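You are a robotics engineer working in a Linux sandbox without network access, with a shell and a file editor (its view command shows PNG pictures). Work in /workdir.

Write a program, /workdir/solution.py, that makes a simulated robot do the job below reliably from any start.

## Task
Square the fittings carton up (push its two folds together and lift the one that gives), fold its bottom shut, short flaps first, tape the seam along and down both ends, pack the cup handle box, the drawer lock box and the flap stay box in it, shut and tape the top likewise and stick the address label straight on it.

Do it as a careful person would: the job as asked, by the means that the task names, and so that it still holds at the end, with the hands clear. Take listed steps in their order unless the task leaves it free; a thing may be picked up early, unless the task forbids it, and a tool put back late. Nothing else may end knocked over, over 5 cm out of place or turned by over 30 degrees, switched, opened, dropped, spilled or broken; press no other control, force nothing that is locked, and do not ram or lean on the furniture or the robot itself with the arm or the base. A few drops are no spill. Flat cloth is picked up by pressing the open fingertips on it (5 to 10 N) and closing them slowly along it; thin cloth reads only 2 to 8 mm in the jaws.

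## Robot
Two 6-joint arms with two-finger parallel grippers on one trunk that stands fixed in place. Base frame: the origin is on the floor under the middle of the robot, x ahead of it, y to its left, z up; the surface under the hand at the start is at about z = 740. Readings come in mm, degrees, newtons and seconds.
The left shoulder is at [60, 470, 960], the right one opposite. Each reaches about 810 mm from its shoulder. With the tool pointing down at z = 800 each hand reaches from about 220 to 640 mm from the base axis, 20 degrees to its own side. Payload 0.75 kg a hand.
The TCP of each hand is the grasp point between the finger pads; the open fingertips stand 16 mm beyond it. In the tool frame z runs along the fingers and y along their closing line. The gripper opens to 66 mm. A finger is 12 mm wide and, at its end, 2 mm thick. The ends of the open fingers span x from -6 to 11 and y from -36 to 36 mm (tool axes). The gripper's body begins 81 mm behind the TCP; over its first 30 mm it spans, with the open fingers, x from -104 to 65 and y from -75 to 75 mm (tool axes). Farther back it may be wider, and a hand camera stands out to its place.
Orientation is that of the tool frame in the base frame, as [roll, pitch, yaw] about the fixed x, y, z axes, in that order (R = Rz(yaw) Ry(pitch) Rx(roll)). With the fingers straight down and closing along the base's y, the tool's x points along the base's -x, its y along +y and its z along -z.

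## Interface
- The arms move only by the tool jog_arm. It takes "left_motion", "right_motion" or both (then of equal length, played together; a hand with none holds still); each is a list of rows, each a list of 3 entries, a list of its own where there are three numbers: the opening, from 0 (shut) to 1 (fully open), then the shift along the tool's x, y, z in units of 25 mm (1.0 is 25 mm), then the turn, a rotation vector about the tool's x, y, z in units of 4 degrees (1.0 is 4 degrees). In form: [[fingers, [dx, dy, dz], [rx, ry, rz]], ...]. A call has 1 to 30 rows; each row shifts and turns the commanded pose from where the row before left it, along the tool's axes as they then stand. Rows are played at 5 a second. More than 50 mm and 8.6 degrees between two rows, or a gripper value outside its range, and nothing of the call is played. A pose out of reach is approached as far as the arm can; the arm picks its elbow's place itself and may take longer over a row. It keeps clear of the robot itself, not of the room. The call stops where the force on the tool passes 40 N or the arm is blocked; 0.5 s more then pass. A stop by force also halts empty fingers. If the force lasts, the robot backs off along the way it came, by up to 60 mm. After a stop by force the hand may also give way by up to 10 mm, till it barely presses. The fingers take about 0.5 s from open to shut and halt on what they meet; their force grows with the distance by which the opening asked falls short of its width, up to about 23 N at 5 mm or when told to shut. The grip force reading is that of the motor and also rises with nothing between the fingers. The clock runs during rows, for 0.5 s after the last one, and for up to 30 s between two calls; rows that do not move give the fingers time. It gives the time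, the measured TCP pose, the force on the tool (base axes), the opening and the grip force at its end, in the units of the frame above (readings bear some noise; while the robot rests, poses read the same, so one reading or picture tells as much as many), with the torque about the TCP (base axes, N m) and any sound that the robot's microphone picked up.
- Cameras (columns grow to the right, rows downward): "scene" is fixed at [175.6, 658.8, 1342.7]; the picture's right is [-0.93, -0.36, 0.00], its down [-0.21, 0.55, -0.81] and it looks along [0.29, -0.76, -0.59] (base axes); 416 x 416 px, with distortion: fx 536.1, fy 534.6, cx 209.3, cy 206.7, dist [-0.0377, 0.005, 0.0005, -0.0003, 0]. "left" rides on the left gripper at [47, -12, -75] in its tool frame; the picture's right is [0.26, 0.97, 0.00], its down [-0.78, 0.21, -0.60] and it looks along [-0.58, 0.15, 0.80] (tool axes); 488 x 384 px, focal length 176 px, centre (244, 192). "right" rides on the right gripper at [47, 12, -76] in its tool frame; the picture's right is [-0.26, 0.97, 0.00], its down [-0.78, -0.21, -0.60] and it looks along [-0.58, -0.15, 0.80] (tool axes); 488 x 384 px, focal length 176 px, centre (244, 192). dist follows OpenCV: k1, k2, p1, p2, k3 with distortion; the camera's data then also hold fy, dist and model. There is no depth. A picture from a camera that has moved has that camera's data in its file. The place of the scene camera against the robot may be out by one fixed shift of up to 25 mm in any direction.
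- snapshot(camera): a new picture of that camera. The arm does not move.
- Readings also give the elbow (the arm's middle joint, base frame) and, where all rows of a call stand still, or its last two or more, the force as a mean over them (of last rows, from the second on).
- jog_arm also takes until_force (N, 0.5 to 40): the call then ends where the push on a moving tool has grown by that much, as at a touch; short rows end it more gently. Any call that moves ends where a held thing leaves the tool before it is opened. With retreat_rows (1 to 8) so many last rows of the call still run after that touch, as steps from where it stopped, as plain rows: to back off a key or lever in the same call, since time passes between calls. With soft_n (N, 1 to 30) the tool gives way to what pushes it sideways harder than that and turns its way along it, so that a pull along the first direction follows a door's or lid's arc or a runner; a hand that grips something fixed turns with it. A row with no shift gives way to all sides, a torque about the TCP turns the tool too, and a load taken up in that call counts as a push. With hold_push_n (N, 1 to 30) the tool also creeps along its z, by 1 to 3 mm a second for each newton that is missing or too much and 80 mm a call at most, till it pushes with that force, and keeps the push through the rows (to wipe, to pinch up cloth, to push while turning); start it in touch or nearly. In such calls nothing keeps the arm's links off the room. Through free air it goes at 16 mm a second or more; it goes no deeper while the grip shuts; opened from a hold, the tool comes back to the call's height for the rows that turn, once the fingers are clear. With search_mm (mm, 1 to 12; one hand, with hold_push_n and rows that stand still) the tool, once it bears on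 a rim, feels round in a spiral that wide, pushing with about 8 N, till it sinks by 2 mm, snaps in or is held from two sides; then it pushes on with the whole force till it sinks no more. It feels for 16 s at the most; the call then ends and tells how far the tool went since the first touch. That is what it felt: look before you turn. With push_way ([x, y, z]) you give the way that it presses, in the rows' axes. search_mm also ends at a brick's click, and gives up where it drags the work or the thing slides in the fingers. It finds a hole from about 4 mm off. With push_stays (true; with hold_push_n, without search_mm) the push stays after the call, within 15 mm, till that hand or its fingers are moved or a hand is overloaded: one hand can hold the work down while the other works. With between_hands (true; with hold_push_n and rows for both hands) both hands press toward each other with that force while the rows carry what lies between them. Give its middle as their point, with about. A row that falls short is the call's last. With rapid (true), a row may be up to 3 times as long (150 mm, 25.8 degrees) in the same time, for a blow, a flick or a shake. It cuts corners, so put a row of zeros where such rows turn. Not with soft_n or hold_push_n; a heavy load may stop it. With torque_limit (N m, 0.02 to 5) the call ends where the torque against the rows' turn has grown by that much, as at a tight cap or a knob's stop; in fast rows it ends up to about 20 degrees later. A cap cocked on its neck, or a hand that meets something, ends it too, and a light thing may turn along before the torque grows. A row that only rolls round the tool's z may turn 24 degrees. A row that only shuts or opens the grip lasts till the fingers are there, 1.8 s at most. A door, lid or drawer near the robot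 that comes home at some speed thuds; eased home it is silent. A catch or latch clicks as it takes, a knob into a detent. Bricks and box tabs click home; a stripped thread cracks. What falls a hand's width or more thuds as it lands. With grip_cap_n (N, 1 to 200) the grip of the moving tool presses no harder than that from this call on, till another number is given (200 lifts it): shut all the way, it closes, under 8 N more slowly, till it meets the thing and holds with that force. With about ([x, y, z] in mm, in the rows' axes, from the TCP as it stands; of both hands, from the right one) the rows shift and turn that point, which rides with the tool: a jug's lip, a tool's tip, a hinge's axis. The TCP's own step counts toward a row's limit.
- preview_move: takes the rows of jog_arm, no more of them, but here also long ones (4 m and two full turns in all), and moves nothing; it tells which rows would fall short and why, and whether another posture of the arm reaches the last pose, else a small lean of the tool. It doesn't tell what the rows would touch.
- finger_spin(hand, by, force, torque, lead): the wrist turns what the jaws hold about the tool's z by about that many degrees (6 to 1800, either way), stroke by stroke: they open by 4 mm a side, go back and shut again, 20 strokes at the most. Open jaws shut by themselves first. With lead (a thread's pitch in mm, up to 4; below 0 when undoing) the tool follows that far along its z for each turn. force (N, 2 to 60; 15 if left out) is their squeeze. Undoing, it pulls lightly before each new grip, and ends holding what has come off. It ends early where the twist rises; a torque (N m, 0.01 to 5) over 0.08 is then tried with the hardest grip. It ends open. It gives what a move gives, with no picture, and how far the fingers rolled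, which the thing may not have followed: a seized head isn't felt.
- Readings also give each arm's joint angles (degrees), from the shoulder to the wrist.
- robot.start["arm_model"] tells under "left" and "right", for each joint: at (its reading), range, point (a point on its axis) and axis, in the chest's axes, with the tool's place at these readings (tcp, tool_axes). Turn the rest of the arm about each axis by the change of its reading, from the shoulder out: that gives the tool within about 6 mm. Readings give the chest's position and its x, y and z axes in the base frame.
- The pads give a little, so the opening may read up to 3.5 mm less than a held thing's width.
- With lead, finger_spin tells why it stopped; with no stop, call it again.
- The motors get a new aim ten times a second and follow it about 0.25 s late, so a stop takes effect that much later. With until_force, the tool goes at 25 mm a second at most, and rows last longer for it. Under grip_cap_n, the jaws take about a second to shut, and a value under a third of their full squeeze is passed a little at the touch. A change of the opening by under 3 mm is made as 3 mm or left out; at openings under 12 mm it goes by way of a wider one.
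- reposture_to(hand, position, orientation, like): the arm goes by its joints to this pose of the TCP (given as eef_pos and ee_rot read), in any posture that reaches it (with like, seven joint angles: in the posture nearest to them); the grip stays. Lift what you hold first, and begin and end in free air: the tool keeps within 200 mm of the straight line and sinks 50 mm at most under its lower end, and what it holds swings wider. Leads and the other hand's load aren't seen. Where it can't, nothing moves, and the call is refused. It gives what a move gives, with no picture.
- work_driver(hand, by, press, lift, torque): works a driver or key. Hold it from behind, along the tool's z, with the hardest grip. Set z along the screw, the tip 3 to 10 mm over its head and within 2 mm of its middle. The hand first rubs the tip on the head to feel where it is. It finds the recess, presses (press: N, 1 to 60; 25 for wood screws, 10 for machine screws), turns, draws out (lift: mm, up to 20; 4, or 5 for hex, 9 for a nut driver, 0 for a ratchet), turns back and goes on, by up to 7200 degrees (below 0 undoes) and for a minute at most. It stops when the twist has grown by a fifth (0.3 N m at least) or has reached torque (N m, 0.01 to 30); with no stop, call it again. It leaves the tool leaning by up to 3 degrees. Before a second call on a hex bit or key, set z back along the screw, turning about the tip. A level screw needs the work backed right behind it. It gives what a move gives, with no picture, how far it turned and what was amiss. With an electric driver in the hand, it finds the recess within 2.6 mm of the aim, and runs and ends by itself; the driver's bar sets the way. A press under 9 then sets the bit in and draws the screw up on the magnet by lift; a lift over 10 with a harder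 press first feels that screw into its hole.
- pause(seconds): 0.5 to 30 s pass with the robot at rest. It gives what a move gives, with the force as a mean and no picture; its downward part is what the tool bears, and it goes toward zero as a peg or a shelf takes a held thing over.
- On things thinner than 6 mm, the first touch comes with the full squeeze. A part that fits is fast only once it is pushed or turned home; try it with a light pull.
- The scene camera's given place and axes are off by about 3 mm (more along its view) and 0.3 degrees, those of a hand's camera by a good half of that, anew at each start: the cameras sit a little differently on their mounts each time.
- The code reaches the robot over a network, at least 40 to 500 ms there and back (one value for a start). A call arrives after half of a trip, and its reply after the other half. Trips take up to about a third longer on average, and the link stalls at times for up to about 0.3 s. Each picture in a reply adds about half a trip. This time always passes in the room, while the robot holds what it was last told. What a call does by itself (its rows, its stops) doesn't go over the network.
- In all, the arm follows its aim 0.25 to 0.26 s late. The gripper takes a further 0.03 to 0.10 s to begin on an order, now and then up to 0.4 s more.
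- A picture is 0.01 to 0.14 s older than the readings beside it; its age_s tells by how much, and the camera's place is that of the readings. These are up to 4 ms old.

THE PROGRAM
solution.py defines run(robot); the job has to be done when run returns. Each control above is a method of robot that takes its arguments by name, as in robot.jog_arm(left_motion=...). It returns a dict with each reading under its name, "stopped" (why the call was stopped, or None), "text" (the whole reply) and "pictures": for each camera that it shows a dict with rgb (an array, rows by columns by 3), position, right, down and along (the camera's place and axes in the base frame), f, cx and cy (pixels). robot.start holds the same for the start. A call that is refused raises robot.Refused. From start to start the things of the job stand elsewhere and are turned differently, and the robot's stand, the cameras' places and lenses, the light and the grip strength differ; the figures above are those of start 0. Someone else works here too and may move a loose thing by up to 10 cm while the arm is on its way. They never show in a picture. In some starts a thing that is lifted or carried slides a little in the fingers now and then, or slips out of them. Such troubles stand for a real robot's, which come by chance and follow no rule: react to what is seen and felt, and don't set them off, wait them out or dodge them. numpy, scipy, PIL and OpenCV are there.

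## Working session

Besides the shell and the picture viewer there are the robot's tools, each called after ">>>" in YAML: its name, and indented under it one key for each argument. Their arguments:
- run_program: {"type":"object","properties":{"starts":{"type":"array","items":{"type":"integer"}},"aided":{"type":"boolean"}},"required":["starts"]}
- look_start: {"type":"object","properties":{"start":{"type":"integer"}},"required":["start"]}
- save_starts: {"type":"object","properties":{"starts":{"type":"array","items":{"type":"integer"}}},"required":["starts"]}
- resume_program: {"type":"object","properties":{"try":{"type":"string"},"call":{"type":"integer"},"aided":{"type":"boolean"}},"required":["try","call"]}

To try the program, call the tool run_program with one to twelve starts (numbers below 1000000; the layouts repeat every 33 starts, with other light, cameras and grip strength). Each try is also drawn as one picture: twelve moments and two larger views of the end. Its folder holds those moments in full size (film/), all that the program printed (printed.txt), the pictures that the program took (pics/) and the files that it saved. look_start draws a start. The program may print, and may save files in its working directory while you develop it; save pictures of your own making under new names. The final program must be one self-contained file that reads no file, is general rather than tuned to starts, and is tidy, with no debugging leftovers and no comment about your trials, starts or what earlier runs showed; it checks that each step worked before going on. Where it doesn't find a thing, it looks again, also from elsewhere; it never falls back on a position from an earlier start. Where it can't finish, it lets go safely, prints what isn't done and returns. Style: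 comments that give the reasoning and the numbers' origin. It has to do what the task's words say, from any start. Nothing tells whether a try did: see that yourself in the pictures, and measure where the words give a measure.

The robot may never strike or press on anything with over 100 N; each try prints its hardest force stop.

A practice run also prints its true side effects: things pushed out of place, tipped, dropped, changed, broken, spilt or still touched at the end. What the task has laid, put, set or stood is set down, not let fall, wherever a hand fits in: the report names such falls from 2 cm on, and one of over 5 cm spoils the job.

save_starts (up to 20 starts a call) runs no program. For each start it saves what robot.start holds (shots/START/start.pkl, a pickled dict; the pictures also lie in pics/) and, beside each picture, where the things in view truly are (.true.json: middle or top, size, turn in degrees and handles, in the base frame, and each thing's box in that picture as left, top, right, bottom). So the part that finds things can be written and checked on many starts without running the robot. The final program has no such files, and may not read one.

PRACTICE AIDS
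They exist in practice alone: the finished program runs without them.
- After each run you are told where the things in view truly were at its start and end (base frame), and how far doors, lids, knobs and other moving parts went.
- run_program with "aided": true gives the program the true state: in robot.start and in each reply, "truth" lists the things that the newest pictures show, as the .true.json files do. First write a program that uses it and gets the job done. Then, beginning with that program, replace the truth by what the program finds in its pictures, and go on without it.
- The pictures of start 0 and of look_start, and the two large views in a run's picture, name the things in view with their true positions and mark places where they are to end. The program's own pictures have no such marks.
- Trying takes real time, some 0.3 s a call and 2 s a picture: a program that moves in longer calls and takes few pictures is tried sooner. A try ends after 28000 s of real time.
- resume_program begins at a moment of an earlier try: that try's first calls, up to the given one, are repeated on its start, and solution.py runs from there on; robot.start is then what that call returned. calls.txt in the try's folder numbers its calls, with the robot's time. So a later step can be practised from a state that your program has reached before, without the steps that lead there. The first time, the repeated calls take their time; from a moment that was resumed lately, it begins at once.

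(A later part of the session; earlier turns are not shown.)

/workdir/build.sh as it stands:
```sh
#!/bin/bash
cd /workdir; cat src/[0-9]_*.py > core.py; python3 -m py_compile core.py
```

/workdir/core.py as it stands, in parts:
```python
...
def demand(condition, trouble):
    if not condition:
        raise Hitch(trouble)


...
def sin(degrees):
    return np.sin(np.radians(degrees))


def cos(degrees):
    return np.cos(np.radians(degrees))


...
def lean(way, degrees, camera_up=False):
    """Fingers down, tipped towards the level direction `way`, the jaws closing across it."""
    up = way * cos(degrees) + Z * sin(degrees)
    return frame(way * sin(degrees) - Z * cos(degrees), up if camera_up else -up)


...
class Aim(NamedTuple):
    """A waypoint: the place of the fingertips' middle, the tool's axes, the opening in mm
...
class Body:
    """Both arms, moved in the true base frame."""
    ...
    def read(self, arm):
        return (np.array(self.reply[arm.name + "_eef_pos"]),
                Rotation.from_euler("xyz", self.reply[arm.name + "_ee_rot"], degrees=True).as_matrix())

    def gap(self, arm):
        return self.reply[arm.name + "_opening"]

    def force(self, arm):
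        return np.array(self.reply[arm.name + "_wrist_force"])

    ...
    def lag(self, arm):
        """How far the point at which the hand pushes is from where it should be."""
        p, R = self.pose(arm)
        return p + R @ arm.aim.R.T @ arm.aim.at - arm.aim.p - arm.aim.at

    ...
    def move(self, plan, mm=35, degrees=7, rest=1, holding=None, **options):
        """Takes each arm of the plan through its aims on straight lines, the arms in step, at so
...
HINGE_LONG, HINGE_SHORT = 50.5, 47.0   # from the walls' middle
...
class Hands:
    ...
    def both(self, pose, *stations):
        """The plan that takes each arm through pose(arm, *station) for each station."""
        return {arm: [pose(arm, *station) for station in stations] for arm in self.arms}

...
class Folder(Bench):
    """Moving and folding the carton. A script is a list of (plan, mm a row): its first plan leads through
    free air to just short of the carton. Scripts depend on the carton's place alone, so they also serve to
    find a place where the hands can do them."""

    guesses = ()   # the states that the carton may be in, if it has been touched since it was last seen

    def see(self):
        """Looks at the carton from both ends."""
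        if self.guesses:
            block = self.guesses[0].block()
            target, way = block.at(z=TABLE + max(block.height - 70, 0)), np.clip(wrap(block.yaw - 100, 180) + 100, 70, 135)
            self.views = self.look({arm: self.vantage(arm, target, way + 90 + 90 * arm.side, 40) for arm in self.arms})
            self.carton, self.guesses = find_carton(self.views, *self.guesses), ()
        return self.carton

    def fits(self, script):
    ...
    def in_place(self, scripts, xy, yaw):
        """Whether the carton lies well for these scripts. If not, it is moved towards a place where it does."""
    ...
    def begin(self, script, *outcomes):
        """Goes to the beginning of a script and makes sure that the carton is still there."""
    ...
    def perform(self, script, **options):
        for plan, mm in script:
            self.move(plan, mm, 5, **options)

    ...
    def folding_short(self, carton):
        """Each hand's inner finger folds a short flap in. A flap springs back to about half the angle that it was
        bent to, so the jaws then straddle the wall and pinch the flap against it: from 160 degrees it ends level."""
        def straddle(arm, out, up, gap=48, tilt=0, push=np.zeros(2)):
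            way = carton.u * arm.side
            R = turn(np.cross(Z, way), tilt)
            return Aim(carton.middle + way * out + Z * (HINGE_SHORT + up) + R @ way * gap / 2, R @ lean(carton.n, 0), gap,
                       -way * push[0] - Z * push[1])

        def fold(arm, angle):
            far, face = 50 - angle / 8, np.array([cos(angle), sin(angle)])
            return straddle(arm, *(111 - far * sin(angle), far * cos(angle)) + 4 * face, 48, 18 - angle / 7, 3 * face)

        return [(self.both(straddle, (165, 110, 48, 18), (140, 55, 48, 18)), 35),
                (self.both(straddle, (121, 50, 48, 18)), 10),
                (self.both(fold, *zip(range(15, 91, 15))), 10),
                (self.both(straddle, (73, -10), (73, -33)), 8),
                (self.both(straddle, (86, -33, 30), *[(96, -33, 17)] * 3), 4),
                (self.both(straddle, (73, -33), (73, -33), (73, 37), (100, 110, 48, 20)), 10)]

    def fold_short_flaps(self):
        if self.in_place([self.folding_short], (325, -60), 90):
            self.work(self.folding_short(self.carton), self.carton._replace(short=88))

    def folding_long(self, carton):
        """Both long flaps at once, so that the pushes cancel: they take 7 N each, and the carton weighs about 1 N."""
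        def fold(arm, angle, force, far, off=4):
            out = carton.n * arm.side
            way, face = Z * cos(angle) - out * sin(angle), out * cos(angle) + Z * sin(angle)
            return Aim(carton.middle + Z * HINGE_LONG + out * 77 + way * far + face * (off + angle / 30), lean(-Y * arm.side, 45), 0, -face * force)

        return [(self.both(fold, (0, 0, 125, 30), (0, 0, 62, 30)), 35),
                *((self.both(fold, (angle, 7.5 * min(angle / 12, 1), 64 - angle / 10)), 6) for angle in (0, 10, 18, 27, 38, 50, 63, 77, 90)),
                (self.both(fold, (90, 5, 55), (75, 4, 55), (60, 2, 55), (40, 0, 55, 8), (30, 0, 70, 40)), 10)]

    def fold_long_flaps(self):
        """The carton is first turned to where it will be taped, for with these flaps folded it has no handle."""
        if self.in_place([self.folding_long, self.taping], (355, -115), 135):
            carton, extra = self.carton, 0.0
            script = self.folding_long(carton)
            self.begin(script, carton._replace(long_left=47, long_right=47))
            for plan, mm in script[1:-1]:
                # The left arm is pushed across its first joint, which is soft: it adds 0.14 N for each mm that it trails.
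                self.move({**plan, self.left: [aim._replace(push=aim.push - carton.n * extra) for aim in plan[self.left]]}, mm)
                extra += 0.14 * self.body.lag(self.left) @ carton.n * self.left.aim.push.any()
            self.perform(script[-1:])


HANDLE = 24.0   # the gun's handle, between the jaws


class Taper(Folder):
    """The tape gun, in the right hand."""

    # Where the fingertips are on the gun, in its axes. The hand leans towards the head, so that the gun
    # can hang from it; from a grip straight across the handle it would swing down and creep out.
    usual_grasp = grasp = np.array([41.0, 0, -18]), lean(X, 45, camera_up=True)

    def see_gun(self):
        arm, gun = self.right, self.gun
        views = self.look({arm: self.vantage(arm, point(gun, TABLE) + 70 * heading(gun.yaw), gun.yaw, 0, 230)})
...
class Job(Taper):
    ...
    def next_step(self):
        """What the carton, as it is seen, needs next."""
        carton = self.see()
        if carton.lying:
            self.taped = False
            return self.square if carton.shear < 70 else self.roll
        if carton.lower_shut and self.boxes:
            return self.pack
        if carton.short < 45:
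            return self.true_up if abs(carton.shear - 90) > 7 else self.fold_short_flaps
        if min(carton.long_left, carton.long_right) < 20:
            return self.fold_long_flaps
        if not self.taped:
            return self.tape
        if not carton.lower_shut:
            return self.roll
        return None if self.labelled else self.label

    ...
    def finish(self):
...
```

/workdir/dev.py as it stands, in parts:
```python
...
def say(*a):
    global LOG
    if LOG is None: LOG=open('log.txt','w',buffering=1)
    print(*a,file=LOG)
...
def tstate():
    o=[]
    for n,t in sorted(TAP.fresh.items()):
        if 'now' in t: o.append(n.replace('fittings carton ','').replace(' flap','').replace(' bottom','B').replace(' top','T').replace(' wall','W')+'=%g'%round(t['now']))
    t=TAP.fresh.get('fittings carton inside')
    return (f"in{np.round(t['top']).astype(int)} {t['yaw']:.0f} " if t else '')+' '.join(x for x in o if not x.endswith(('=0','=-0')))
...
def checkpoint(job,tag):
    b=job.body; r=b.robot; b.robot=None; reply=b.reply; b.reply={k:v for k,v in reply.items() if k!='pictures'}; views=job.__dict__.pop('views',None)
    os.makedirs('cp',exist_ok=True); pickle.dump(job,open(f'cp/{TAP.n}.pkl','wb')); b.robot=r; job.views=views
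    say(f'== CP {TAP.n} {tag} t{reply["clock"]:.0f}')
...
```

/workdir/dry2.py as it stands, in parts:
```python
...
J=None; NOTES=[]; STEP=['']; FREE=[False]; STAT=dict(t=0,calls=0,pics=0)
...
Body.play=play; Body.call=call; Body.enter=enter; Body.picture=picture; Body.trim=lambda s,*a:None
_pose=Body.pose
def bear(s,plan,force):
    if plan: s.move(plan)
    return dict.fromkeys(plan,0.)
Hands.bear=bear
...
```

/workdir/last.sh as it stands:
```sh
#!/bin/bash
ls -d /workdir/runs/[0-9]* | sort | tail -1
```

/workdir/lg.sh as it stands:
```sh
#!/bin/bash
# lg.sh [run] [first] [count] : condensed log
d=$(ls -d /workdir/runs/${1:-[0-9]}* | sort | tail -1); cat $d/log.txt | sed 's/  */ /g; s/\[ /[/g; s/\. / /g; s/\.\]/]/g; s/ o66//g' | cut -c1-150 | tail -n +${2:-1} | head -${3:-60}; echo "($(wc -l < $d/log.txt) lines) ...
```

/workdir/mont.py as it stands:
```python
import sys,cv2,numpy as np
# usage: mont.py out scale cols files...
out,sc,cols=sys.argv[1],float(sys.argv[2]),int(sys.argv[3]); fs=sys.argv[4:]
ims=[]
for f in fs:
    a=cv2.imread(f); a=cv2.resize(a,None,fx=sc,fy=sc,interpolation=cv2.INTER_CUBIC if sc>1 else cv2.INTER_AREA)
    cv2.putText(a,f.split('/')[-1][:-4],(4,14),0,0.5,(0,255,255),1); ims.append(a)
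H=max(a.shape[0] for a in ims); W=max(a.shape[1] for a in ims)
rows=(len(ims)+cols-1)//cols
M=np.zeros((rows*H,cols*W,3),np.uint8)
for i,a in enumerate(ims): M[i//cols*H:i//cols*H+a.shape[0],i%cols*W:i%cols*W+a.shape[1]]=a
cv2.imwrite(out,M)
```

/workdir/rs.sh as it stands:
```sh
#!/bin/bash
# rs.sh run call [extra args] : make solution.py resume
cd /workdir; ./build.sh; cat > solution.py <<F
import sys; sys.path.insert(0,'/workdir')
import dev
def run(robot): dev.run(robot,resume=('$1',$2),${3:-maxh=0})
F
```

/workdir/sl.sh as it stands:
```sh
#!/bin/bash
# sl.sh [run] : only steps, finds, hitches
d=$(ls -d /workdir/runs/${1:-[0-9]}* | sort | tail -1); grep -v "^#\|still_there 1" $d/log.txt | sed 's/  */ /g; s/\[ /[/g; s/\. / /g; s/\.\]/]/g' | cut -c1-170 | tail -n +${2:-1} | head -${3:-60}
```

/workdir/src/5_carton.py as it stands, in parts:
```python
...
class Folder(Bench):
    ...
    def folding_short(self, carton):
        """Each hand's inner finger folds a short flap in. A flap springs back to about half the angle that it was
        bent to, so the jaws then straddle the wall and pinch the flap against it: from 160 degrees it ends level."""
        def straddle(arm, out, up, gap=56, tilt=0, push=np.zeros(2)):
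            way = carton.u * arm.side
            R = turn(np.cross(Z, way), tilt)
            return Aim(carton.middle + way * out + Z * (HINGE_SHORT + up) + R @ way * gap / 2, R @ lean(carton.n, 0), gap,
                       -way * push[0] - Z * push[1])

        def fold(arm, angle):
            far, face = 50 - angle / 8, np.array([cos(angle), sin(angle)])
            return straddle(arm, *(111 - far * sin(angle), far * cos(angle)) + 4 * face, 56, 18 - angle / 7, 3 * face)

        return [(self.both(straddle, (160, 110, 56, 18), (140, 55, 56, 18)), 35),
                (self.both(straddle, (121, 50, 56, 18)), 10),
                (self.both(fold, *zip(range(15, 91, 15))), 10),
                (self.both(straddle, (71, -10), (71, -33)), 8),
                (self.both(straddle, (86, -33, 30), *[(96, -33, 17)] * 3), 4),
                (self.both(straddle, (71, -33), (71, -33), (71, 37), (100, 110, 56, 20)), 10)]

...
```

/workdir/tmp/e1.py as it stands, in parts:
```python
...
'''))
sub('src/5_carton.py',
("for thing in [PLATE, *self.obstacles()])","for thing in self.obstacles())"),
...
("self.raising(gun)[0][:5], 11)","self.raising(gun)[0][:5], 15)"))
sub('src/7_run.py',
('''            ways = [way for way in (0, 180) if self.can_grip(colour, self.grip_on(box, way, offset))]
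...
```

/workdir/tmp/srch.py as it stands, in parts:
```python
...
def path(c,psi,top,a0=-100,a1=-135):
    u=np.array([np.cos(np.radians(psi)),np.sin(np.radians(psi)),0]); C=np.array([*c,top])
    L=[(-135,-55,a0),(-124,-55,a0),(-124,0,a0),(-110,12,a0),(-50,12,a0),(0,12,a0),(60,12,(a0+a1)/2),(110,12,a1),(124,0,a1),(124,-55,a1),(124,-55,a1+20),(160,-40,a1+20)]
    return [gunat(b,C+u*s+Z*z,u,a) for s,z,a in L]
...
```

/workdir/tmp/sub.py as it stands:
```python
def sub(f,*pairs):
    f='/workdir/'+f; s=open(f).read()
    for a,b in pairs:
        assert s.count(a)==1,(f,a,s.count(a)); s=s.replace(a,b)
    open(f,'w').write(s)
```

```bash
cd /workdir; ./sl.sh "" 1 70
```

```text
== CP 362 t599
 find_carton [305.7 -4.3 88.7 90 0 0 0 0 1 ] agree 0.98 in[307 -4 748] -91 backB=90 backW=92 frontB=90 leftB=90 leftW=88 rightB=90 rightW=88
== STEP pack
 find_box [370.9 246.9 80 85 52 40 ] agree 0.94 blue true [369.0, 248.0, 760.0] -100.0 0
 find_box [369.8 247.3 79.8 85 52 40 ] agree 0.98 blue true [369.0, 248.0, 760.0] -100.0 0
 find_carton [307.4 -8.5 90.3 90 0 0 0 0 1 ] agree 0.96 in[307 -4 748] -91 backB=90 backW=92 frontB=90 leftT=1 leftW=88 rightB=90 rightW=88
 find_box [331.7 -36.5 -0.5 85 52 40 ] agree 0.95 blue true [329.0, -37.0, 767.0] 0.0 7
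== CP 384 t637
 find_carton [305.7 -4.6 88.9 90 0 0 0 0 1 ] agree 0.95 backB=90 backW=92 frontB=90 leftB=90 leftT=1 leftW=88 rightB=90 rightW=88
== STEP pack
 find_box [484.8 275.8 0.8 90 45 35 ] agree 0.95 red true [484.0, 277.0, 757.0] 1.0 0
 find_box [484.7 275.7 0.6 90 45 35 ] agree 0.98 red true [484.0, 277.0, 757.0] 1.0 0
 find_carton [301.2 -10 93.2 90 0 0 0 0 1 ] agree 0.87 backB=90 backW=92 frontB=90 leftB=90 leftT=1 leftW=88 rightB=90 rightW=88
 find_box [319.6 22.8 182.3 90 45 35 ] agree 0.94 red true [318.0, 26.0, 764.0] 2.0 8
== CP 406 t673
 find_carton [305.5 -4.5 88.7 90 0 0 0 0 1 ] agree 0.93 backB=90 backW=92 frontB=90 leftB=90 leftT=1 leftW=88 rightB=90 rightW=88
== STEP pack
 find_box [274.6 230.6 90.5 100 55 42 ] agree 0.93 green true [273.0, 231.0, 761.0] -90.0 0
 find_box [274.1 230 90.3 100 55 42 ] agree 0.98 green true [273.0, 231.0, 761.0] -90.0 0
 find_carton [302.4 -7.7 92.7 90 0 0 0 0 1 ] agree 0.97 backB=90 backW=92 frontB=90 leftB=90 leftT=1 leftW=88 rightB=90 rightW=88
 find_box [305.6 -2.1 3.5 100 55 42 ] agree 0.96 green true [305.0, -2.0, 805.0] -177.0 5
== CP 429 t715
 find_carton [305.5 -4.6 88.7 90 0 0 0 0 1 ] agree 0.90 backB=90 backW=92 frontB=90 leftB=90 leftT=1 leftW=88 rightB=90 rightW=88
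== STEP fold_short_flaps
 STOP stopped in row 6 (right hand): the force on the tool passed its limit at 47 N (the readings are from after the
== HITCH Hitch('stopped in row 6 (right hand): the force on the tool passed its limit at 47 N (the readings are from after the stop); the commanded pose is now the measur
== stopped
```

```bash
cd /workdir; ./lg.sh 073 68 20; d=$(./last.sh); ls $d/film; python3 mont.py tmp/a.png 1 2 $d/film/11* $d/my/429_left.png
```

```text
#428 t715 l [309 -7 944] e[1 2 0] F[2 -6 1] o64
 find_box [305.6 -2.1 3.5 100 55 42 ] agree 0.96 green true [305.0, -2.0, 805.0] -177.0 5
== CP 429 t715
#430 t720 l [308 115 1023] e[0 5 1] F[3 -2 0] o64 | r [303 -124 1023] e[-2 -1 -1] F[-1 -1 0]
 find_carton [305.5 -4.6 88.7 90 0 0 0 0 1 ] agree 0.90 backB=90 backW=92 frontB=90 leftB=90 leftT=1 leftW=88 rightB=90 rightW=88
== STEP fold_short_flaps
#433 t724 l [310 183 942] e[-1 4 -1] F[-2 1 0] o48 | r [301 -192 942] e[-2 -2 -1] F[-2 -1 0] o48
#434 t725 l [309 158 887] e[1 5 -1] F[0 0 1] o48 | r [302 -167 887] e[-1 -2 -1] F[0 0 1] o48
 still_there 1.0 agree 0.90 [1.4 -3.4 1.6]
#437 t727 l [309 139 882] e[2 -2 2] F[-2 2 0] o48 | r [302 -148 882] e[-1 1 1] F[-2 -2 0] o48
#438 t730 l [308 92 841] e[2 -4 5] F[0 1 5] o48 | r [303 -101 841] e[-2 4 1] F[-1 -1 5] o48
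 STOP stopped in row 6 (right hand): the force on the tool passed its limit at 47 N (the readings are from after the
#439 t731 l [309 88 817] e[0 0 0] F[1 -3 0] o48 | r [302 -96 840] e[0 0 0] F[-1 -2 5] o49
== HITCH Hitch('stopped in row 6 (right hand): the force on the tool passed its limit at 47 N (the readings are from after the stop); the commanded po
== stopped
(82 lines)
00_507s.png
01_534s.png
02_534s.png
03_563s.png
04_595s.png
05_595s.png
06_628s.png
07_628s.png
08_662s.png
09_702s.png
10_702s.png
11_731s.png
```

View /workdir/tmp/a.png

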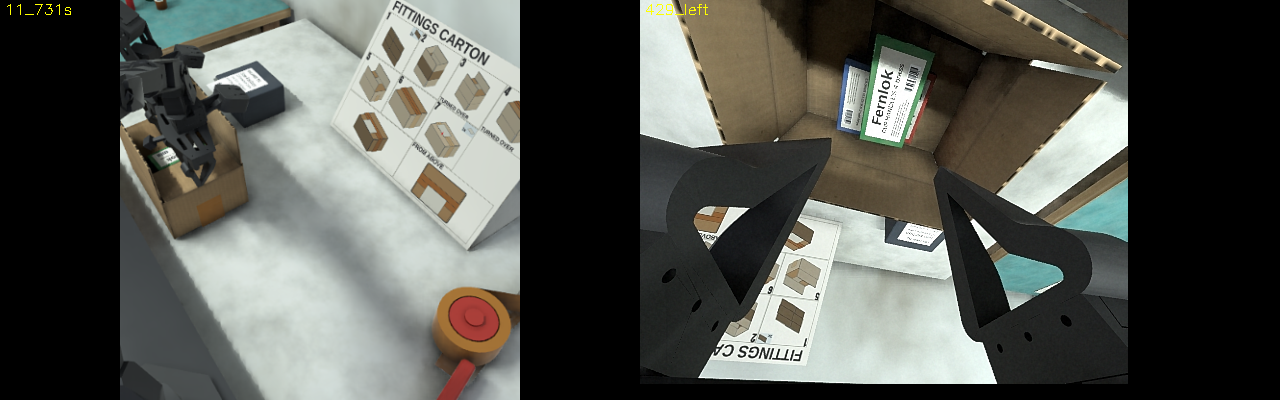

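```bash
cd /workdir; python3 - <<'E'
import sys; sys.path.insert(0,'tmp')
from sub import sub
sub('src/5_carton.py',("def straddle(arm, out, up, gap=48,","def straddle(arm, out, up, gap=56,"),
("+ 4 * face, 48, 18 - angle / 7","+ 4 * face, 56, 18 - angle / 7"),
("(165, 110, 48, 18), (140, 55, 48, 18)","(160, 110, 56, 18), (140, 55, 56, 18)"),("(121, 50, 48, 18)","(121, 50, 56, 18)"),
("(73, -10), (73, -33)), 8)","(71, -10), (71, -33)), 8)"),("(73, -33), (73, -33), (73, 37), (100, 110, 48, 20)","(71, -33), (71, -33), (71, 37), (100, 110, 56, 20)"))
E
./build.sh; python3 dry2.py 30; ./rs.sh 073 429 "maxh=0,stop=('put_gun_back',)"
```

```text
30 ok {'t': 889, 'calls': 323, 'pics': 119, 'rep': 11} cpu 6
```

>>> resume_program:
  try: "073_start30"
  call: 429
  aided: true

```text
start 30: the program ran to its end; ended at 773 s after 36 calls; force stops 0; side effects: fittings carton back top is still touched; fittings carton front top is still touched; picture: runs/074_start30/film.png
truly, at the start (base frame, mm): fittings carton middle [380.0, -155.0, 742.0], turned -90.0 degrees; cup handle box middle [278.0, 141.0, 761.0], turned -115.0 degrees; fittings carton inside top [335.0, -155.0, 818.0], turned -90.0 degrees; drawer lock box middle [369.0, 248.0, 760.0], turned -100.0 degrees; flap stay box middle [473.0, 21.0, 757.0], turned 179.0 degrees; address label middle [505.0, 140.0, 815.0], turned -90.0 degrees; fittings carton left bottom flap middle [295.0, -120.0, 748.0], turned to 0.0 degrees (shut 90.0, open 0.0); fittings carton left wall middle [380.0, -120.0, 748.0], turned to 2.0 degrees (shut 90.0, open 0.0); fittings carton front bottom flap middle [291.0, -155.0, 742.0], turned to 0.0 degrees (shut 90.0, open 0.0); fittings carton left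 top flap middle [465.0, -120.0, 748.0], turned to 0.0 degrees (shut 90.0, open 0.0); fittings carton front top flap middle [469.0, -155.0, 742.0], turned to 0.0 degrees (shut 90.0, open 0.0); fittings carton back bottom flap middle [291.0, -305.0, 751.0], turned to 0.0 degrees (shut 90.0, open 0.0); fittings carton back wall middle [380.0, -305.0, 751.0], turned to 178.0 degrees (shut 90.0, open 0.0); label feeder middle [531.0, 140.0, 777.0], turned -90.0 degrees; fittings carton right bottom flap middle [295.0, -340.0, 744.0], turned to -0.0 degrees (shut 90.0, open 0.0); fittings carton right wall middle [380.0, -340.0, 744.0], turned to 2.0 degrees (shut 90.0, open 0.0)
truly, at the end (base frame, mm): fittings carton middle [431.0, -51.0, 792.0], turned -52.0 degrees; address label middle [505.0, 140.0, 815.0], turned -90.0 degrees; fittings carton back top flap middle [315.0, -146.0, 881.0], turned to 4.7 degrees (shut 90.0, open 0.0); fittings carton front top flap middle [426.0, -54.0, 881.0], turned to 8.8 degrees (shut 90.0, open 0.0); fittings carton back wall middle [312.0, -148.0, 792.0], turned to 91.3 degrees (shut 90.0, open 0.0); fittings carton right top flap middle [418.0, -159.0, 851.0], turned to 71.6 degrees (shut 90.0, open 0.0); fittings carton right wall middle [440.0, -187.0, 792.0], turned to 88.7 degrees (shut 90.0, open 0.0); label feeder middle [531.0, 140.0, 777.0], turned -90.0 degrees; leaflet middle [739.0, -230.0, 873.0], turned -90.0 degrees
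truly, parts that move: fittings carton left bottom flap turns from 90 (shut) to 0 (open) degrees: 0 at the start, 0 to 89.9 on the way, 89.7 at the end; fittings carton left wall turns from 90 (shut) to 0 (open) degrees: 2 at the start, 2 to 88.7 on the way, 88.7 at the end; fittings carton front bottom flap turns from 90 (shut) to 0 (open) degrees: 0 at the start, 0 to 90.2 on the way, 90.2 at the end; fittings carton left top flap turns from 90 (shut) to 0 (open) degrees: 0 at the start, 0 to 154.8 on the way, 82.6 at the end; fittings carton front top flap turns from 90 (shut) to 0 (open) degrees: 0 at the start, 0 to 12.7 on the way, 8.8 at the end; fittings carton back bottom flap turns from 90 (shut) to 0 (open) degrees: 0 at the start, 0 to 90.1 on the way, 90 at the end; fittings carton back wall turns from 90 (shut) to 0 (open) degrees: 178 at the start, 91.3 to 178 on the way, 91.3 at the end; fittings carton right bottom flap turns from 90 (shut) to 0 (open) degrees: -0 at the start, -0 to 89.9 on the way, 89.7 at the end
fold long flaps: stopped in row 3 (left hand): the arm was blocked; the commanded pose is now the measured one
```

```bash
cd /workdir; ./sl.sh "" 1 70
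```

```text
== CP 429 t715
 find_carton [305.7 -5.1 88.4 90 0 0 0 0 1 ] agree 0.90 backB=90 backW=92 leftB=90 leftT=1 leftW=88 rightB=90 rightW=88
== STEP fold_short_flaps
== CP 441 t737
 find_carton [306.3 -4.3 88.6 90 88 0 0 0 1 ] agree 0.92 backB=90 backW=92 leftB=90 leftT=83 leftW=88 rightB=90 rightT=71 rightW=88
== STEP fold_long_flaps
== CP 453 t759
 find_carton [351.5 -114.5 134.7 90 88 0 0 0 1 ] agree 0.92 in[352 -113 748] -45 backB=90 backW=92 leftB=90 leftT=82 leftW=88 rightB=90 rightT=71 rightW=88
== STEP fold_long_flaps
 STOP stopped in row 3 (left hand): the arm was blocked; the commanded pose is now the measured one
== HITCH Hitch('stopped in row 3 (left hand): the arm was blocked; the commanded pose is now the measured one')
== stopped
```

```bash
cd /workdir; ./lg.sh 074 8 32 | cut -c1-120; grep -n -A12 "STEP fold_short" runs/065*/log.txt | grep -A6 "e\[" | sed 's/  */ /g' | tail -6 | cut -c1-130
```

```text
#437 t727 l [310 143 881] e[1 -2 2] F[-2 2 0] o55 | r [302 -153 881] e[0 0 0] F[-1 -2 0] o56
#438 t730 l [308 95 841] e[2 -4 3] F[1 -1 5] o56 | r [303 -105 841] e[-2 5 2] F[-2 0 3] o56
#439 t731 l [308 94 806] e[1 -4 5] F[0 -2 4] o55 | r [303 -104 806] e[0 3 4] F[2 1 6] o56
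#440 t733 l [309 99 806] e[2 -2 2] F[4 -4 -2] o17 | r [303 -110 806] e[-1 6 3] F[2 6 0] o35
#441 t737 l [309 121 940] e[0 -2 2] F[2 -3 0] o56 | r [302 -131 940] e[0 0 0] F[3 4 0] o56
== CP 441 t737
#442 t741 l [309 115 1023] e[-2 -1 3] F[0 0 -2] | r [302 -125 1023] e[-1 -1 0] F[0 0 -2]
 find_carton [306.3 -4.3 88.6 90 88 0 0 0 1 ] agree 0.92 backB=90 backW=92 leftB=90 leftT=83 leftW=88 rightB=90 rightT=7
== STEP fold_long_flaps
#445 t745 l [310 330 1000] e[1 -3 3] F[-1 1 -1]
#446 t747 r [229 -2 964] e[-1 0 0] F[-1 -5 -1] o40
#447 t748 r [229 -2 934] e[-1 1 -2] F[0 0 1] o40
 still_there 1.0 agree 0.89 [1.4 -1 0.5]
#449 t750 r [229 -2 888] e[0 -1 1] F[0 0 2] o40
#450 t751 r [229 -2 888] e[0 -1 1] F[0 1 4] o2
#451 t756 r [301 -169 889] e[-3 1 0] F[2 4 -2] o2
#452 t757 r [301 -169 888] e[1 -2 1] F[2 3 0] o33
#453 t759 r [301 -169 958] e[2 -2 3] F[0 0 -3] o33
== CP 453 t759
#454 t762 l [270 -30 1023] e[-1 -2 3] F[-1 2 -1] | r [440 -200 1023] e[1 -3 1] F[-6 -2 -2]
 find_carton [351.5 -114.5 134.7 90 88 0 0 0 1 ] agree 0.92 in[352 -113 748] -45 backB=90 backW=92 leftB=90 leftT=82 lef
== STEP fold_long_flaps
#457 t764 l [428 -39 968] e[0 -1 0] F[-2 4 -1] o0 | r [276 -190 968] e[0 -4 0] F[2 1 0] o0
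#458 t766 l [428 -39 905] e[-1 -1 1] F[0 0 1] o0 | r [276 -190 905] e[-1 -3 3] F[0 0 2] o0
 still_there 1.0 agree 0.99 [-0.1 3.5 -0.1]
#461 t768 l [409 -58 907] e[1 0 -2] F[2 0 1] o0 | r [294 -172 907] e[2 1 -1] F[-2 -3 0] o0
#462 t769 l [401 -65 906] e[6 4 -2] F[3 5 2] o0 | r [302 -164 906] e[0 1 0] F[-8 -8 4] o0
#463 t770 l [396 -71 904] e[13 9 -1] F[4 9 6] o0 | r [307 -158 904] e[-3 0 -2] F[-14 -13 7] o0
#464 t772 l [390 -77 900] e[26 16 3] F[5 15 10] o0 | r [313 -152 900] e[-6 1 2] F[-17 -17 16] o0
 STOP stopped in row 3 (left hand): the arm was blocked; the commanded pose is now the measured one
#465 t773 l [427 -57 903] e[0 0 0] F[-1 3 4] o0 | r [311 -143 902] e[0 0 0] F[-2 -2 3] o0
== HITCH Hitch('stopped in row 3 (left hand): the arm was blocked; the commanded pose is now the measured one')
(40 lines)
58- STOP stopped in row 5 (left hand): the held thing left the tool; the commanded pose is now the measured one
59-#208 t326 l [326 27 880] e[ 1 -1 10] F[0 0 0] o18 | r [ 328 -182 880] e[ 0 -2 2] F[ 0 0 -3] o17
60-#209 t330 l [ 326 46 1015] e[1 1 8] F[ 3 -5 1] o48 | r [ 328 -200 1015] e[2 1 4] F[2 2 1] o48
61-== CP 209 t330
62-#210 t334 l [ 326 43 1096] e[ 0 3 11] F[ 1 0 -2] o66 | r [ 328 -197 1096] e[ 0 -2 5] F[-2 -1 -2] o66
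63- find_carton [329.2 -79. 88.8 89.5 88. 0. 0. 0. 0. ] agree 0.97 in[329 -79 911] -91 backB=-1 backW=89 frontB=-1 frontT=1 leftB=
```

```bash
cd /workdir
python3 - <<'E'
import sys; sys.path.insert(0,'tmp')
from sub import sub
s=open('src/5_carton.py').read()
a=s.index('    def fold_short_flaps(')
s=s[:a]+'''    def fold_short_flaps(self):
        if self.in_place([self.folding_short], (325, -60), 90):
            script = self.folding_short(self.carton)
            self.begin(script, self.carton._replace(short=88))
            self.perform(script[1:-1])
            # A box in its way keeps a flap from being creased far enough: then the jaws stay wider.
            widest = max(self.arms, key=self.body.gap)
            self.holder = widest if self.body.gap(widest) > 20 else None
            self.perform(script[-1:])
            self.creased = True

    def on_long_flap(self, carton, arm, angle, force, far, off=4, along=0):
        out = carton.n * arm.side
        way, face = Z * cos(angle) - out * sin(angle), out * cos(angle) + Z * sin(angle)
        return Aim(carton.middle + Z * HINGE_LONG + out * 77 + way * far + face * (off + angle / 30) + along * carton.u,
                   lean(-Y * arm.side, 45), 0, -face * force)

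    def catching(self, carton):
        """A short flap that stands over 8 degrees high jams the long ones. One hand holds it level, and the carton
        with it, while the other bends a long flap so far that it stays over it."""
        holder, other = self.holder, self.arms[self.holder is self.left]

        def hold(up, force=0):
            return Aim(carton.middle + (90 * carton.u + 35 * carton.n) * holder.side + Z * (HINGE_SHORT + 2 + up), lean(carton.n, 0), 28, -force * Z)

        def fold(*stations):
            return {other: [self.on_long_flap(carton, other, *station, along=30 * holder.side) for station in stations]}

        return [({holder: [hold(100), hold(40)], **fold((0, 0, 125, 30), (0, 0, 64, 30))}, 35), ({holder: [hold(15), hold(0, 12)]}, 6),
                *((fold((angle, min(angle / 7, 6.5), 64)), 6) for angle in (0, 15, 30, 45, 60)),
                (fold((45, 3, 64), (25, 0, 64), (0, 0, 125, 30)), 10), ({holder: [hold(0), hold(130)]}, 20)]

    def folding_long(self, carton):
        """Both long flaps at once, so that the pushes cancel: they take 7 N each, and the carton weighs about 1 N."""
        def fold(*stations):
            return self.both(lambda arm, *station: self.on_long_flap(carton, arm, *station), *stations)

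        return [(fold((0, 0, 125, 30), (0, 0, 62, 30)), 35),
                *((fold((angle, 7.5 * min(angle / 12, 1), 64 - angle / 10)), 6) for angle in (0, 10, 18, 27, 38, 50, 63, 77, 90)),
                (fold((90, 5, 55), (75, 4, 55), (60, 2, 55), (40, 0, 55, 8), (30, 0, 70, 40)), 10)]

    def fold_long_flaps(self):
        """The carton is first turned to where it will be taped, for with these flaps folded it is harder to move."""
        scripts = [self.catching] * bool(self.holder) + [self.folding_long]
        if self.in_place([*scripts, self.taping], (355, -115), 135):
            carton = self.carton
            for script in (script(carton) for script in scripts):
                self.begin(script, carton._replace(long_left=47, long_right=47))
                extra = 0.0
                for plan, mm in script[1:]:
                    self.move({arm: [aim._replace(push=aim.push - carton.n * extra * (arm is self.left) * (aim.push @ carton.n < -1))
                                     for aim in aims] for arm, aims in plan.items()}, mm)
                    # The left arm is pushed across its first joint, which is soft: it adds 0.14 N for each mm that it trails.
                    extra += 0.14 * self.body.lag(self.left) @ carton.n * (self.left.aim.push @ carton.n < -1)
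                    self.creased = abs(self.body.force(self.right) @ carton.n) < 18
                    demand(self.creased, "the long flaps jam on the short ones")
'''
open('src/5_carton.py','w').write(s)
sub('src/5_carton.py',('''    guesses = ()   # the states that the carton may be in, if it has been touched since it was last seen
''','''    guesses = ()      # the states that the carton may be in, if it has been touched since it was last seen
    creased = False   # whether the upper short flaps have been creased
    holder = None     # the hand that must hold its short flap down
'''))
sub('src/7_run.py',("            self.taped = False\n","            self.taped = self.creased = False\n"),("if carton.short < 45:","if carton.short < 45 or not self.creased:"))
sub('dry2.py',("_pose=Body.pose\n","_pose=Body.pose\nBody.gap=lambda s,a:a.aim.gap+(10 if HIGH==a.name and J.carton.lower_shut else 0) if STEP[0]=='fold_short_flaps' else a.aim.gap\nimport os; HIGH=os.environ.get('HIGH')\n"))
E
./build.sh; HIGH=left python3 dry2.py 30;  HIGH=right python3 dry2.py 30; cat > solution.py <<'E'
import sys; sys.path.insert(0,'/workdir')
import dev
from core import *
_m=Body.move
def mv(s,*a,**k): _m(s,*a,**k); dev.say('     ',dev.tstate())
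def then(j):
    j.holder=j.right; j.creased=True; j.see(); Body.move=mv; j.move=j.body.move; j.fold_long_flaps(); Body.move=_m; j.move=j.body.move; j.finish()
def run(robot): dev.run(robot,resume=('074',453),then=then,maxh=0,stop=('label',))
E
```

```text
30 ok {'t': 919, 'calls': 335, 'pics': 121, 'rep': 13} cpu 7
   !! fold_long_flaps: hands close @22 [316.  -7. 842.] [311. -96. 888.]
30 ok {'t': 914, 'calls': 333, 'pics': 121, 'rep': 11} cpu 7
```

>>> resume_program:
  try: "074_start30"
  call: 453
  aided: true

```text
start 30: the program ran to its end; ended at 788 s after 19 calls; force stops 0; side effects: none; picture: runs/075_start30/film.png
truly, at the start (base frame, mm): fittings carton middle [380.0, -155.0, 742.0], turned -90.0 degrees; cup handle box middle [278.0, 141.0, 761.0], turned -115.0 degrees; fittings carton inside top [335.0, -155.0, 818.0], turned -90.0 degrees; drawer lock box middle [369.0, 248.0, 760.0], turned -100.0 degrees; flap stay box middle [473.0, 21.0, 757.0], turned 179.0 degrees; address label middle [505.0, 140.0, 815.0], turned -90.0 degrees; fittings carton left bottom flap middle [295.0, -120.0, 748.0], turned to 0.0 degrees (shut 90.0, open 0.0); fittings carton left wall middle [380.0, -120.0, 748.0], turned to 2.0 degrees (shut 90.0, open 0.0); fittings carton front bottom flap middle [291.0, -155.0, 742.0], turned to 0.0 degrees (shut 90.0, open 0.0); fittings carton left top flap middle [465.0, -120.0, 748.0], turned to 0.0 degrees (shut 90.0, open 0.0); fittings carton front top flap middle [469.0, -155.0, 742.0], turned to 0.0 degrees (shut 90.0, open 0.0); fittings carton back bottom flap middle [291.0, -305.0, 751.0], turned to 0.0 degrees (shut 90.0, open 0.0); fittings carton back wall middle [380.0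, -305.0, 751.0], turned to 178.0 degrees (shut 90.0, open 0.0); label feeder middle [531.0, 140.0, 777.0], turned -90.0 degrees; fittings carton right bottom flap middle [295.0, -340.0, 744.0], turned to -0.0 degrees (shut 90.0, open 0.0); fittings carton right wall middle [380.0, -340.0, 744.0], turned to 2.0 degrees (shut 90.0, open 0.0)
truly, at the end (base frame, mm): fittings carton middle [309.0, -119.0, 792.0], turned -2.0 degrees; cup handle box middle [304.0, -198.0, 805.0], turned -90.0 degrees; drawer lock box middle [338.0, -173.0, 766.0], turned 89.0 degrees; address label middle [505.0, 140.0, 815.0], turned -90.0 degrees; fittings carton left top flap middle [235.0, -192.0, 844.0], turned to 82.5 degrees (shut 90.0, open 0.0); fittings carton back top flap middle [307.0, -273.0, 881.0], turned to 0.0 degrees (shut 90.0, open 0.0); fittings carton front top flap middle [309.0, -120.0, 881.0], turned to 1.4 degrees (shut 90.0, open 0.0); fittings carton right top flap middle [384.0, -200.0, 851.0], turned to 71.3 degrees (shut 90.0, open 0.0); fittings carton back wall middle [307.0, -273.0, 792.0], turned to 91.5 degrees (shut 90.0, open 0.0); fittings carton left wall middle [197.0, -192.0, 792.0], turned to 88.5 degrees (shut 90.0, open 0.0); fittings carton front bottom flap middle [308.0, -157.0, 742.0], turned to 90.0 degrees (shut 90.0, open 0.0); fittings carton right wall middle [420.0, -200.0, 792.0], turned to 88.5 degrees (shut 90.0, open 0.0); label feeder middle [531.0, 140.0, 777.0], turned -90.0 degrees; leaflet middle [739.0, -230.0, 873.0], turned -90.0 degrees
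truly, parts that move: fittings carton left bottom flap turns from 90 (shut) to 0 (open) degrees: 0 at the start, 0 to 89.8 on the way, 89.7 at the end; fittings carton left wall turns from 90 (shut) to 0 (open) degrees: 2 at the start, 2 to 88.5 on the way, 88.5 at the end; fittings carton front bottom flap turns from 90 (shut) to 0 (open) degrees: 0 at the start, 0 to 90.2 on the way, 90 at the end; fittings carton left top flap turns from 90 (shut) to 0 (open) degrees: 0 at the start, 0 to 154.8 on the way, 82.5 at the end; fittings carton front top flap turns from 90 (shut) to 0 (open) degrees: 0 at the start, 0 to 9.8 on the way, 1.4 at the end; fittings carton back bottom flap turns from 90 (shut) to 0 (open) degrees: 0 at the start, 0 to 90.1 on the way, 90 at the end; fittings carton back wall turns from 90 (shut) to 0 (open) degrees: 178 at the start, 91.5 to 178 on the way, 91.5 at the end; fittings carton right bottom flap turns from 90 (shut) to 0 (open) degrees: -0 at the start, -0 to 89.8 on the way, 89.7 at the end
```

```bash
cd /workdir; ./lg.sh "" 3 56 | sed 's/backB=90 //; s/leftB=90 //; s/rightB=90 //; s/frontB=90 //; s/[a-z]*W=[0-9]* *//g' | tr '\n' '|' | sed 's/| in/ >> in/g; s/| \([a-z]*T=\)/ >> \1/g' | tr '|' '\n' | paste -sd' ' | sed 's/ #/\n#/g' | cut -c1-170; echo; ./sl.sh "" | grep -v "^ in\|^ [a-z]*[BT]=" | tail -22
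```

```text
#457 t766 r [391 -203 942] e[-1 -3 1] F[-1 -2 0] o28   l [449 -60 968] e[-3 -2 0] F[-4 2 -1] o0 >> in[352 -113 748] -45 leftT=82 rightT=71 
#458 t767 r [391 -203 882] e[0 -3 3] F[0 1 1] o28   l [449 -60 907] e[-3 -1 0] F[1 0 1] o0 >> in[352 -113 748] -45 leftT=82 rightT=71   still_there 1.0 agree 0.95 [1.3 1 
#461 t770 r [391 -203 842] e[-3 -2 -6] F[1 0 12] o28 >> in[352 -113 748] -45 leftT=82 rightT=112 
#462 t772 l [431 -79 907] e[0 1 -4] F[-2 3 0] o0 >> in[352 -113 748] -45 frontT=1 leftT=82 rightT=115 
#463 t773 l [419 -90 906] e[13 8 -2] F[1 4 1] o0 >> in[352 -113 748] -45 frontT=2 leftT=83 rightT=116 
#464 t775 l [408 -101 901] e[18 11 -1] F[2 10 4] o0 >> in[351 -114 748] -44 frontT=10 leftT=83 rightT=117 
#465 t776 l [398 -111 892] e[-31 -14 -9] F[0 4 2] o0 >> in[307 -196 748] -2 frontT=8 leftT=83 rightT=117 
#466 t778 l [391 -119 880] e[-13 -2 -16] F[-2 6 0] o0 >> in[307 -196 748] -2 frontT=4 leftT=82 rightT=116 
#467 t781 l [449 -60 968] e[1 -1 1] F[1 -1 -1] o0 >> in[307 -196 748] -2 frontT=1 leftT=82 rightT=117 
#468 t784 r [391 -203 972] e[0 1 0] F[1 1 -2] o28 >> in[307 -196 748] -2 frontT=1 leftT=82 rightT=71 
#469 t786 l [428 -39 968] e[2 0 0] F[4 -4 0] o0   r [276 -190 968] e[0 -1 -2] F[2 2 -1] o0 >> in[307 -196 748] -2 frontT=1 leftT=82 rightT=71 
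#470 t788 l [428 -39 905] e[1 1 2] F[1 -1 1] o0   r [276 -190 905] e[0 -1 -2] F[0 -1 1] o0 >> in[307 -196 748] -2 frontT=1 leftT=82 rightT=71   still_there 0.0 agree 0.99

 find_carton [352 -114.7 135 90 88 0 0 0 1 ] agree 0.92 in[352 -113 748] -45 backB=90 backW=92 leftB=90 leftT=82 leftW=88 rightB=90 rightT=71 rightW=88
 still_there 0.0 agree 0.99 [-45 -81.8 42.8]
 ~~~~~~~~~~~~~~~~~^^
 File "/workdir/core.py", line 1402, in fold_long_flaps
 self.begin(script, carton._replace(long_left=47, long_right=47))
 ~~~~~~~~~~^^^^^^^^^^^^^^^^^^^^^^^^^^^^^^^^^^^^^^^^^^^^^^^^^^^^^^
 File "/workdir/core.py", line 1169, in begin
 demand(still_there(self.pictures(*plan), self.carton), "the carton has been moved")
 ~~~~~~^^^^^^^^^^^^^^^^^^^^^^^^^^^^^^^^^^^^^^^^^^^^^^^^^^^^^^^^^^^^^^^^^^^^^^^^^^^^^
 File "/workdir/core.py", line 22, in demand
 raise Hitch(trouble)
core.Hitch: the carton has been moved
```

```bash
cd /workdir
python3 - <<'E'
import sys; sys.path.insert(0,'tmp')
from sub import sub
sub('src/5_carton.py',("*[(96, -33, 17)] * 3","*[(99, -33, 14)] * 3"),("from 160 degrees it ends level","from 165 degrees it ends level"),("self.body.gap(widest) > 20","self.body.gap(widest) > 18"))
E
./build.sh; cat > solution.py <<'E'
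import sys; sys.path.insert(0,'/workdir')
import dev
from core import *
_m=Body.move
def mv(s,*a,**k): _m(s,*a,**k); dev.say('     >>',' '.join(x for x in dev.tstate().split() if 'B=' not in x and 'W=' not in x))
def then(j):
    j.see(); j.fold_short_flaps(); j.see(); j.fold_long_flaps(); j.see(); dev.checkpoint(j,'x'); Body.move=mv; j.move=j.body.move; j.fold_long_flaps(); Body.move=_m; j.move=j.body.move; j.finish()
def run(robot): dev.run(robot,resume=('073',429),then=then,maxh=0,stop=('label',))
E
```

```text
(no output)
```

>>> resume_program:
  try: "073_start30"
  call: 429
  aided: true

```text
start 30: the program ran to its end; ended at 795 s after 49 calls; force stops 0; side effects: fittings carton back top is still touched; fittings carton front top is still touched; picture: runs/076_start30/film.png
truly, at the start (base frame, mm): fittings carton middle [380.0, -155.0, 742.0], turned -90.0 degrees; cup handle box middle [278.0, 141.0, 761.0], turned -115.0 degrees; fittings carton inside top [335.0, -155.0, 818.0], turned -90.0 degrees; drawer lock box middle [369.0, 248.0, 760.0], turned -100.0 degrees; flap stay box middle [473.0, 21.0, 757.0], turned 179.0 degrees; address label middle [505.0, 140.0, 815.0], turned -90.0 degrees; fittings carton left bottom flap middle [295.0, -120.0, 748.0], turned to 0.0 degrees (shut 90.0, open 0.0); fittings carton left wall middle [380.0, -120.0, 748.0], turned to 2.0 degrees (shut 90.0, open 0.0); fittings carton front bottom flap middle [291.0, -155.0, 742.0], turned to 0.0 degrees (shut 90.0, open 0.0); fittings carton left top flap middle [465.0, -120.0, 748.0], turned to 0.0 degrees (shut 90.0, open 0.0); fittings carton front top flap middle [469.0, -155.0, 742.0], turned to 0.0 degrees (shut 90.0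, open 0.0); fittings carton back bottom flap middle [291.0, -305.0, 751.0], turned to 0.0 degrees (shut 90.0, open 0.0); fittings carton back wall middle [380.0, -305.0, 751.0], turned to 178.0 degrees (shut 90.0, open 0.0); label feeder middle [531.0, 140.0, 777.0], turned -90.0 degrees; fittings carton right bottom flap middle [295.0, -340.0, 744.0], turned to -0.0 degrees (shut 90.0, open 0.0); fittings carton right wall middle [380.0, -340.0, 744.0], turned to 2.0 degrees (shut 90.0, open 0.0)
truly, at the end (base frame, mm): fittings carton middle [428.0, -43.0, 792.0], turned -48.0 degrees; address label middle [505.0, 140.0, 815.0], turned -90.0 degrees; fittings carton back top flap middle [319.0, -149.0, 881.0], turned to 2.4 degrees (shut 90.0, open 0.0); fittings carton front top flap middle [414.0, -55.0, 876.0], turned to 29.6 degrees (shut 90.0, open 0.0); fittings carton back wall middle [318.0, -151.0, 793.0], turned to 92.5 degrees (shut 90.0, open 0.0); fittings carton right top flap middle [422.0, -153.0, 846.0], turned to 80.0 degrees (shut 90.0, open 0.0); fittings carton right wall middle [448.0, -180.0, 792.0], turned to 87.5 degrees (shut 90.0, open 0.0); label feeder middle [531.0, 140.0, 777.0], turned -90.0 degrees; leaflet middle [739.0, -230.0, 873.0], turned -90.0 degrees
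truly, parts that move: fittings carton left bottom flap turns from 90 (shut) to 0 (open) degrees: 0 at the start, 0 to 89.8 on the way, 89.7 at the end; fittings carton left wall turns from 90 (shut) to 0 (open) degrees: 2 at the start, 2 to 87.5 on the way, 87.5 at the end; fittings carton front bottom flap turns from 90 (shut) to 0 (open) degrees: 0 at the start, 0 to 90.2 on the way, 90.2 at the end; fittings carton left top flap turns from 90 (shut) to 0 (open) degrees: 0 at the start, 0 to 156.9 on the way, 88.9 at the end; fittings carton front top flap turns from 90 (shut) to 0 (open) degrees: 0 at the start, 0 to 57.8 on the way, 29.6 at the end; fittings carton back bottom flap turns from 90 (shut) to 0 (open) degrees: 0 at the start, 0 to 90.1 on the way, 90 at the end; fittings carton back wall turns from 90 (shut) to 0 (open) degrees: 178 at the start, 92.5 to 178 on the way, 92.5 at the end; fittings carton right bottom flap turns from 90 (shut) to 0 (open) degrees: -0 at the start, -0 to 89.8 on the way, 89.7 at the end
```

```bash
cd /workdir; ./lg.sh "" 1 200 | grep -A46 "CP.* x" | paste -sd' ' | sed 's/ #/\n#/g' | cut -c1-150; ./sl.sh "" | grep -v ">>" | tail -18
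```

```text
== CP 457 x t762
#458 t767 r [391 -202 942] e[0 -3 -1] F[-1 -2 -1] o28 | l [448 -59 968] e[-2 0 -2] F[-4 4 0] o0  >> in[351 -112 748] -44 leftT=89 rightT=74
#459 t768 r [391 -202 882] e[1 0 1] F[1 1 2] o28 | l [448 -59 907] e[-1 -2 -3] F[-1 0 1] o0  >> in[351 -112 748] -44 leftT=89 rightT=74  still_there 1
#462 t771 r [391 -202 842] e[-3 -2 -7] F[0 0 12] o28  >> in[351 -112 748] -44 leftT=89 rightT=115
#463 t773 l [430 -77 907] e[-2 3 -10] F[0 1 -1] o0  >> in[351 -112 748] -44 frontT=1 leftT=89 rightT=116
#464 t774 l [418 -89 906] e[6 9 -9] F[0 4 0] o0  >> in[351 -112 748] -44 frontT=7 leftT=89 rightT=117
#465 t776 l [408 -100 901] e[11 10 -3] F[1 7 1] o0  >> in[348 -113 748] -43 frontT=15 leftT=89 rightT=119
#466 t777 l [398 -109 892] e[2 4 -5] F[3 7 4] o0  >> in[344 -114 748] -41 frontT=38 leftT=89 rightT=120
#467 t778 l [390 -117 880] e[2 3 -5] F[4 4 6] o0  >> in[344 -114 748] -41 frontT=58 leftT=89 rightT=120
#468 t782 l [448 -59 968] e[-3 0 0] F[1 0 -1] o0  >> in[342 -116 748] -40 frontT=27 leftT=89 rightT=121
#469 t784 r [391 -202 972] e[-2 0 -1] F[1 0 -2] o28  >> in[342 -116 748] -40 frontT=27 leftT=89 rightT=79
#470 t787 l [427 -38 968] e[-2 2 -1] F[4 -4 0] o0 | r [276 -190 968] e[-1 0 -4] F[2 1 0] o0  >> in[342 -116 748] -40 frontT=27 leftT=89 rightT=79
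#471 t788 l [427 -38 905] e[-2 2 0] F[0 0 1] o0 | r [276 -190 905] e[-1 0 -3] F[0 0 1] o0  >> in[342 -116 748] -40 frontT=27 leftT=89 rightT=79  still
#474 t790 l [408 -56 907] e[-2 1 -3] F[-2 3 -1] o0 | r [295 -171 907] e[1 -2 0] F[-4 -3 0] o0  >> in[346 -111 748] -39 backT=1 frontT=27 leftT=89 righ
#475 t792 l [401 -64 906] e[-12 -5 -2] F[-3 6 1] o0 | r [302 -164 906] e[2 -1 3] F[-5 -6 0] o0  >> in[355 -103 748] -40 backT=1 frontT=27 leftT=89 rig
#476 t793 l [395 -69 904] e[0 1 0] F[1 6 4] o0 | r [308 -158 904] e[0 -1 2] F[-7 -7 3] o0  >> in[360 -99 748] -43 backT=2 frontT=28 leftT=89 rightT=79
#477 t794 l [389 -76 900] e[13 8 3] F[2 9 8] o0 | r [314 -152 900] e[-3 -3 -1] F[-10 -11 4] o0  >> in[366 -97 748] -45 backT=2 frontT=28 leftT=89 righ
#478 t795 l [383 -82 894] e[26 14 8] F[2 13 13] o0 | r [321 -145 894] e[-7 -2 -4] F[-13 -12 4] o0  >> in[371 -94 748] -48 backT=2 frontT=30 leftT=89 r
 find_carton [305.8 -4.2 88.8 90 0 0 0 0 1 ] agree 0.90 backB=90 backW=92 leftB=90 leftT=1 leftW=88 rightB=90 rightW=88
 STOP stopped in row 5 (left hand): the held thing left the tool; the commanded pose is now the measured one
 find_carton [307.3 -4.6 88.5 90 88 0 0 0 1 ] agree 0.91 backB=90 backW=92 leftB=90 leftT=89 leftW=88 rightB=90 rightT=74 rightW=88
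 find_carton [351.5 -113.6 135.3 90 88 0 0 0 1 ] agree 0.91 in[351 -112 748] -44 backB=90 backW=92 leftB=90 leftT=89 leftW=88 rightB=90 rightT=74 rightW=88
== CP 457 x t762
_flaps(); j.see(); dev.checkpoint(j,'x'); Body.move=mv; j.move=j.body.move; j.fold_long_flaps(); Body.move=_m; j.move=j.body.move; j.finish()
 ~~~~~~~~~~~~~~~~~^^
 File "/workdir/core.py", line 1410, in fold_long_flaps
 demand(self.creased, "the long flaps jam on the short ones")
 ~~~~~~^^^^^^^^^^^^^^^^^^^^^^^^^^^^^^^^^^^^^^^^^^^^^^^^^^^^^^
 File "/workdir/core.py", line 22, in demand
 raise Hitch(trouble)
core.Hitch: the long flaps jam on the short ones
```

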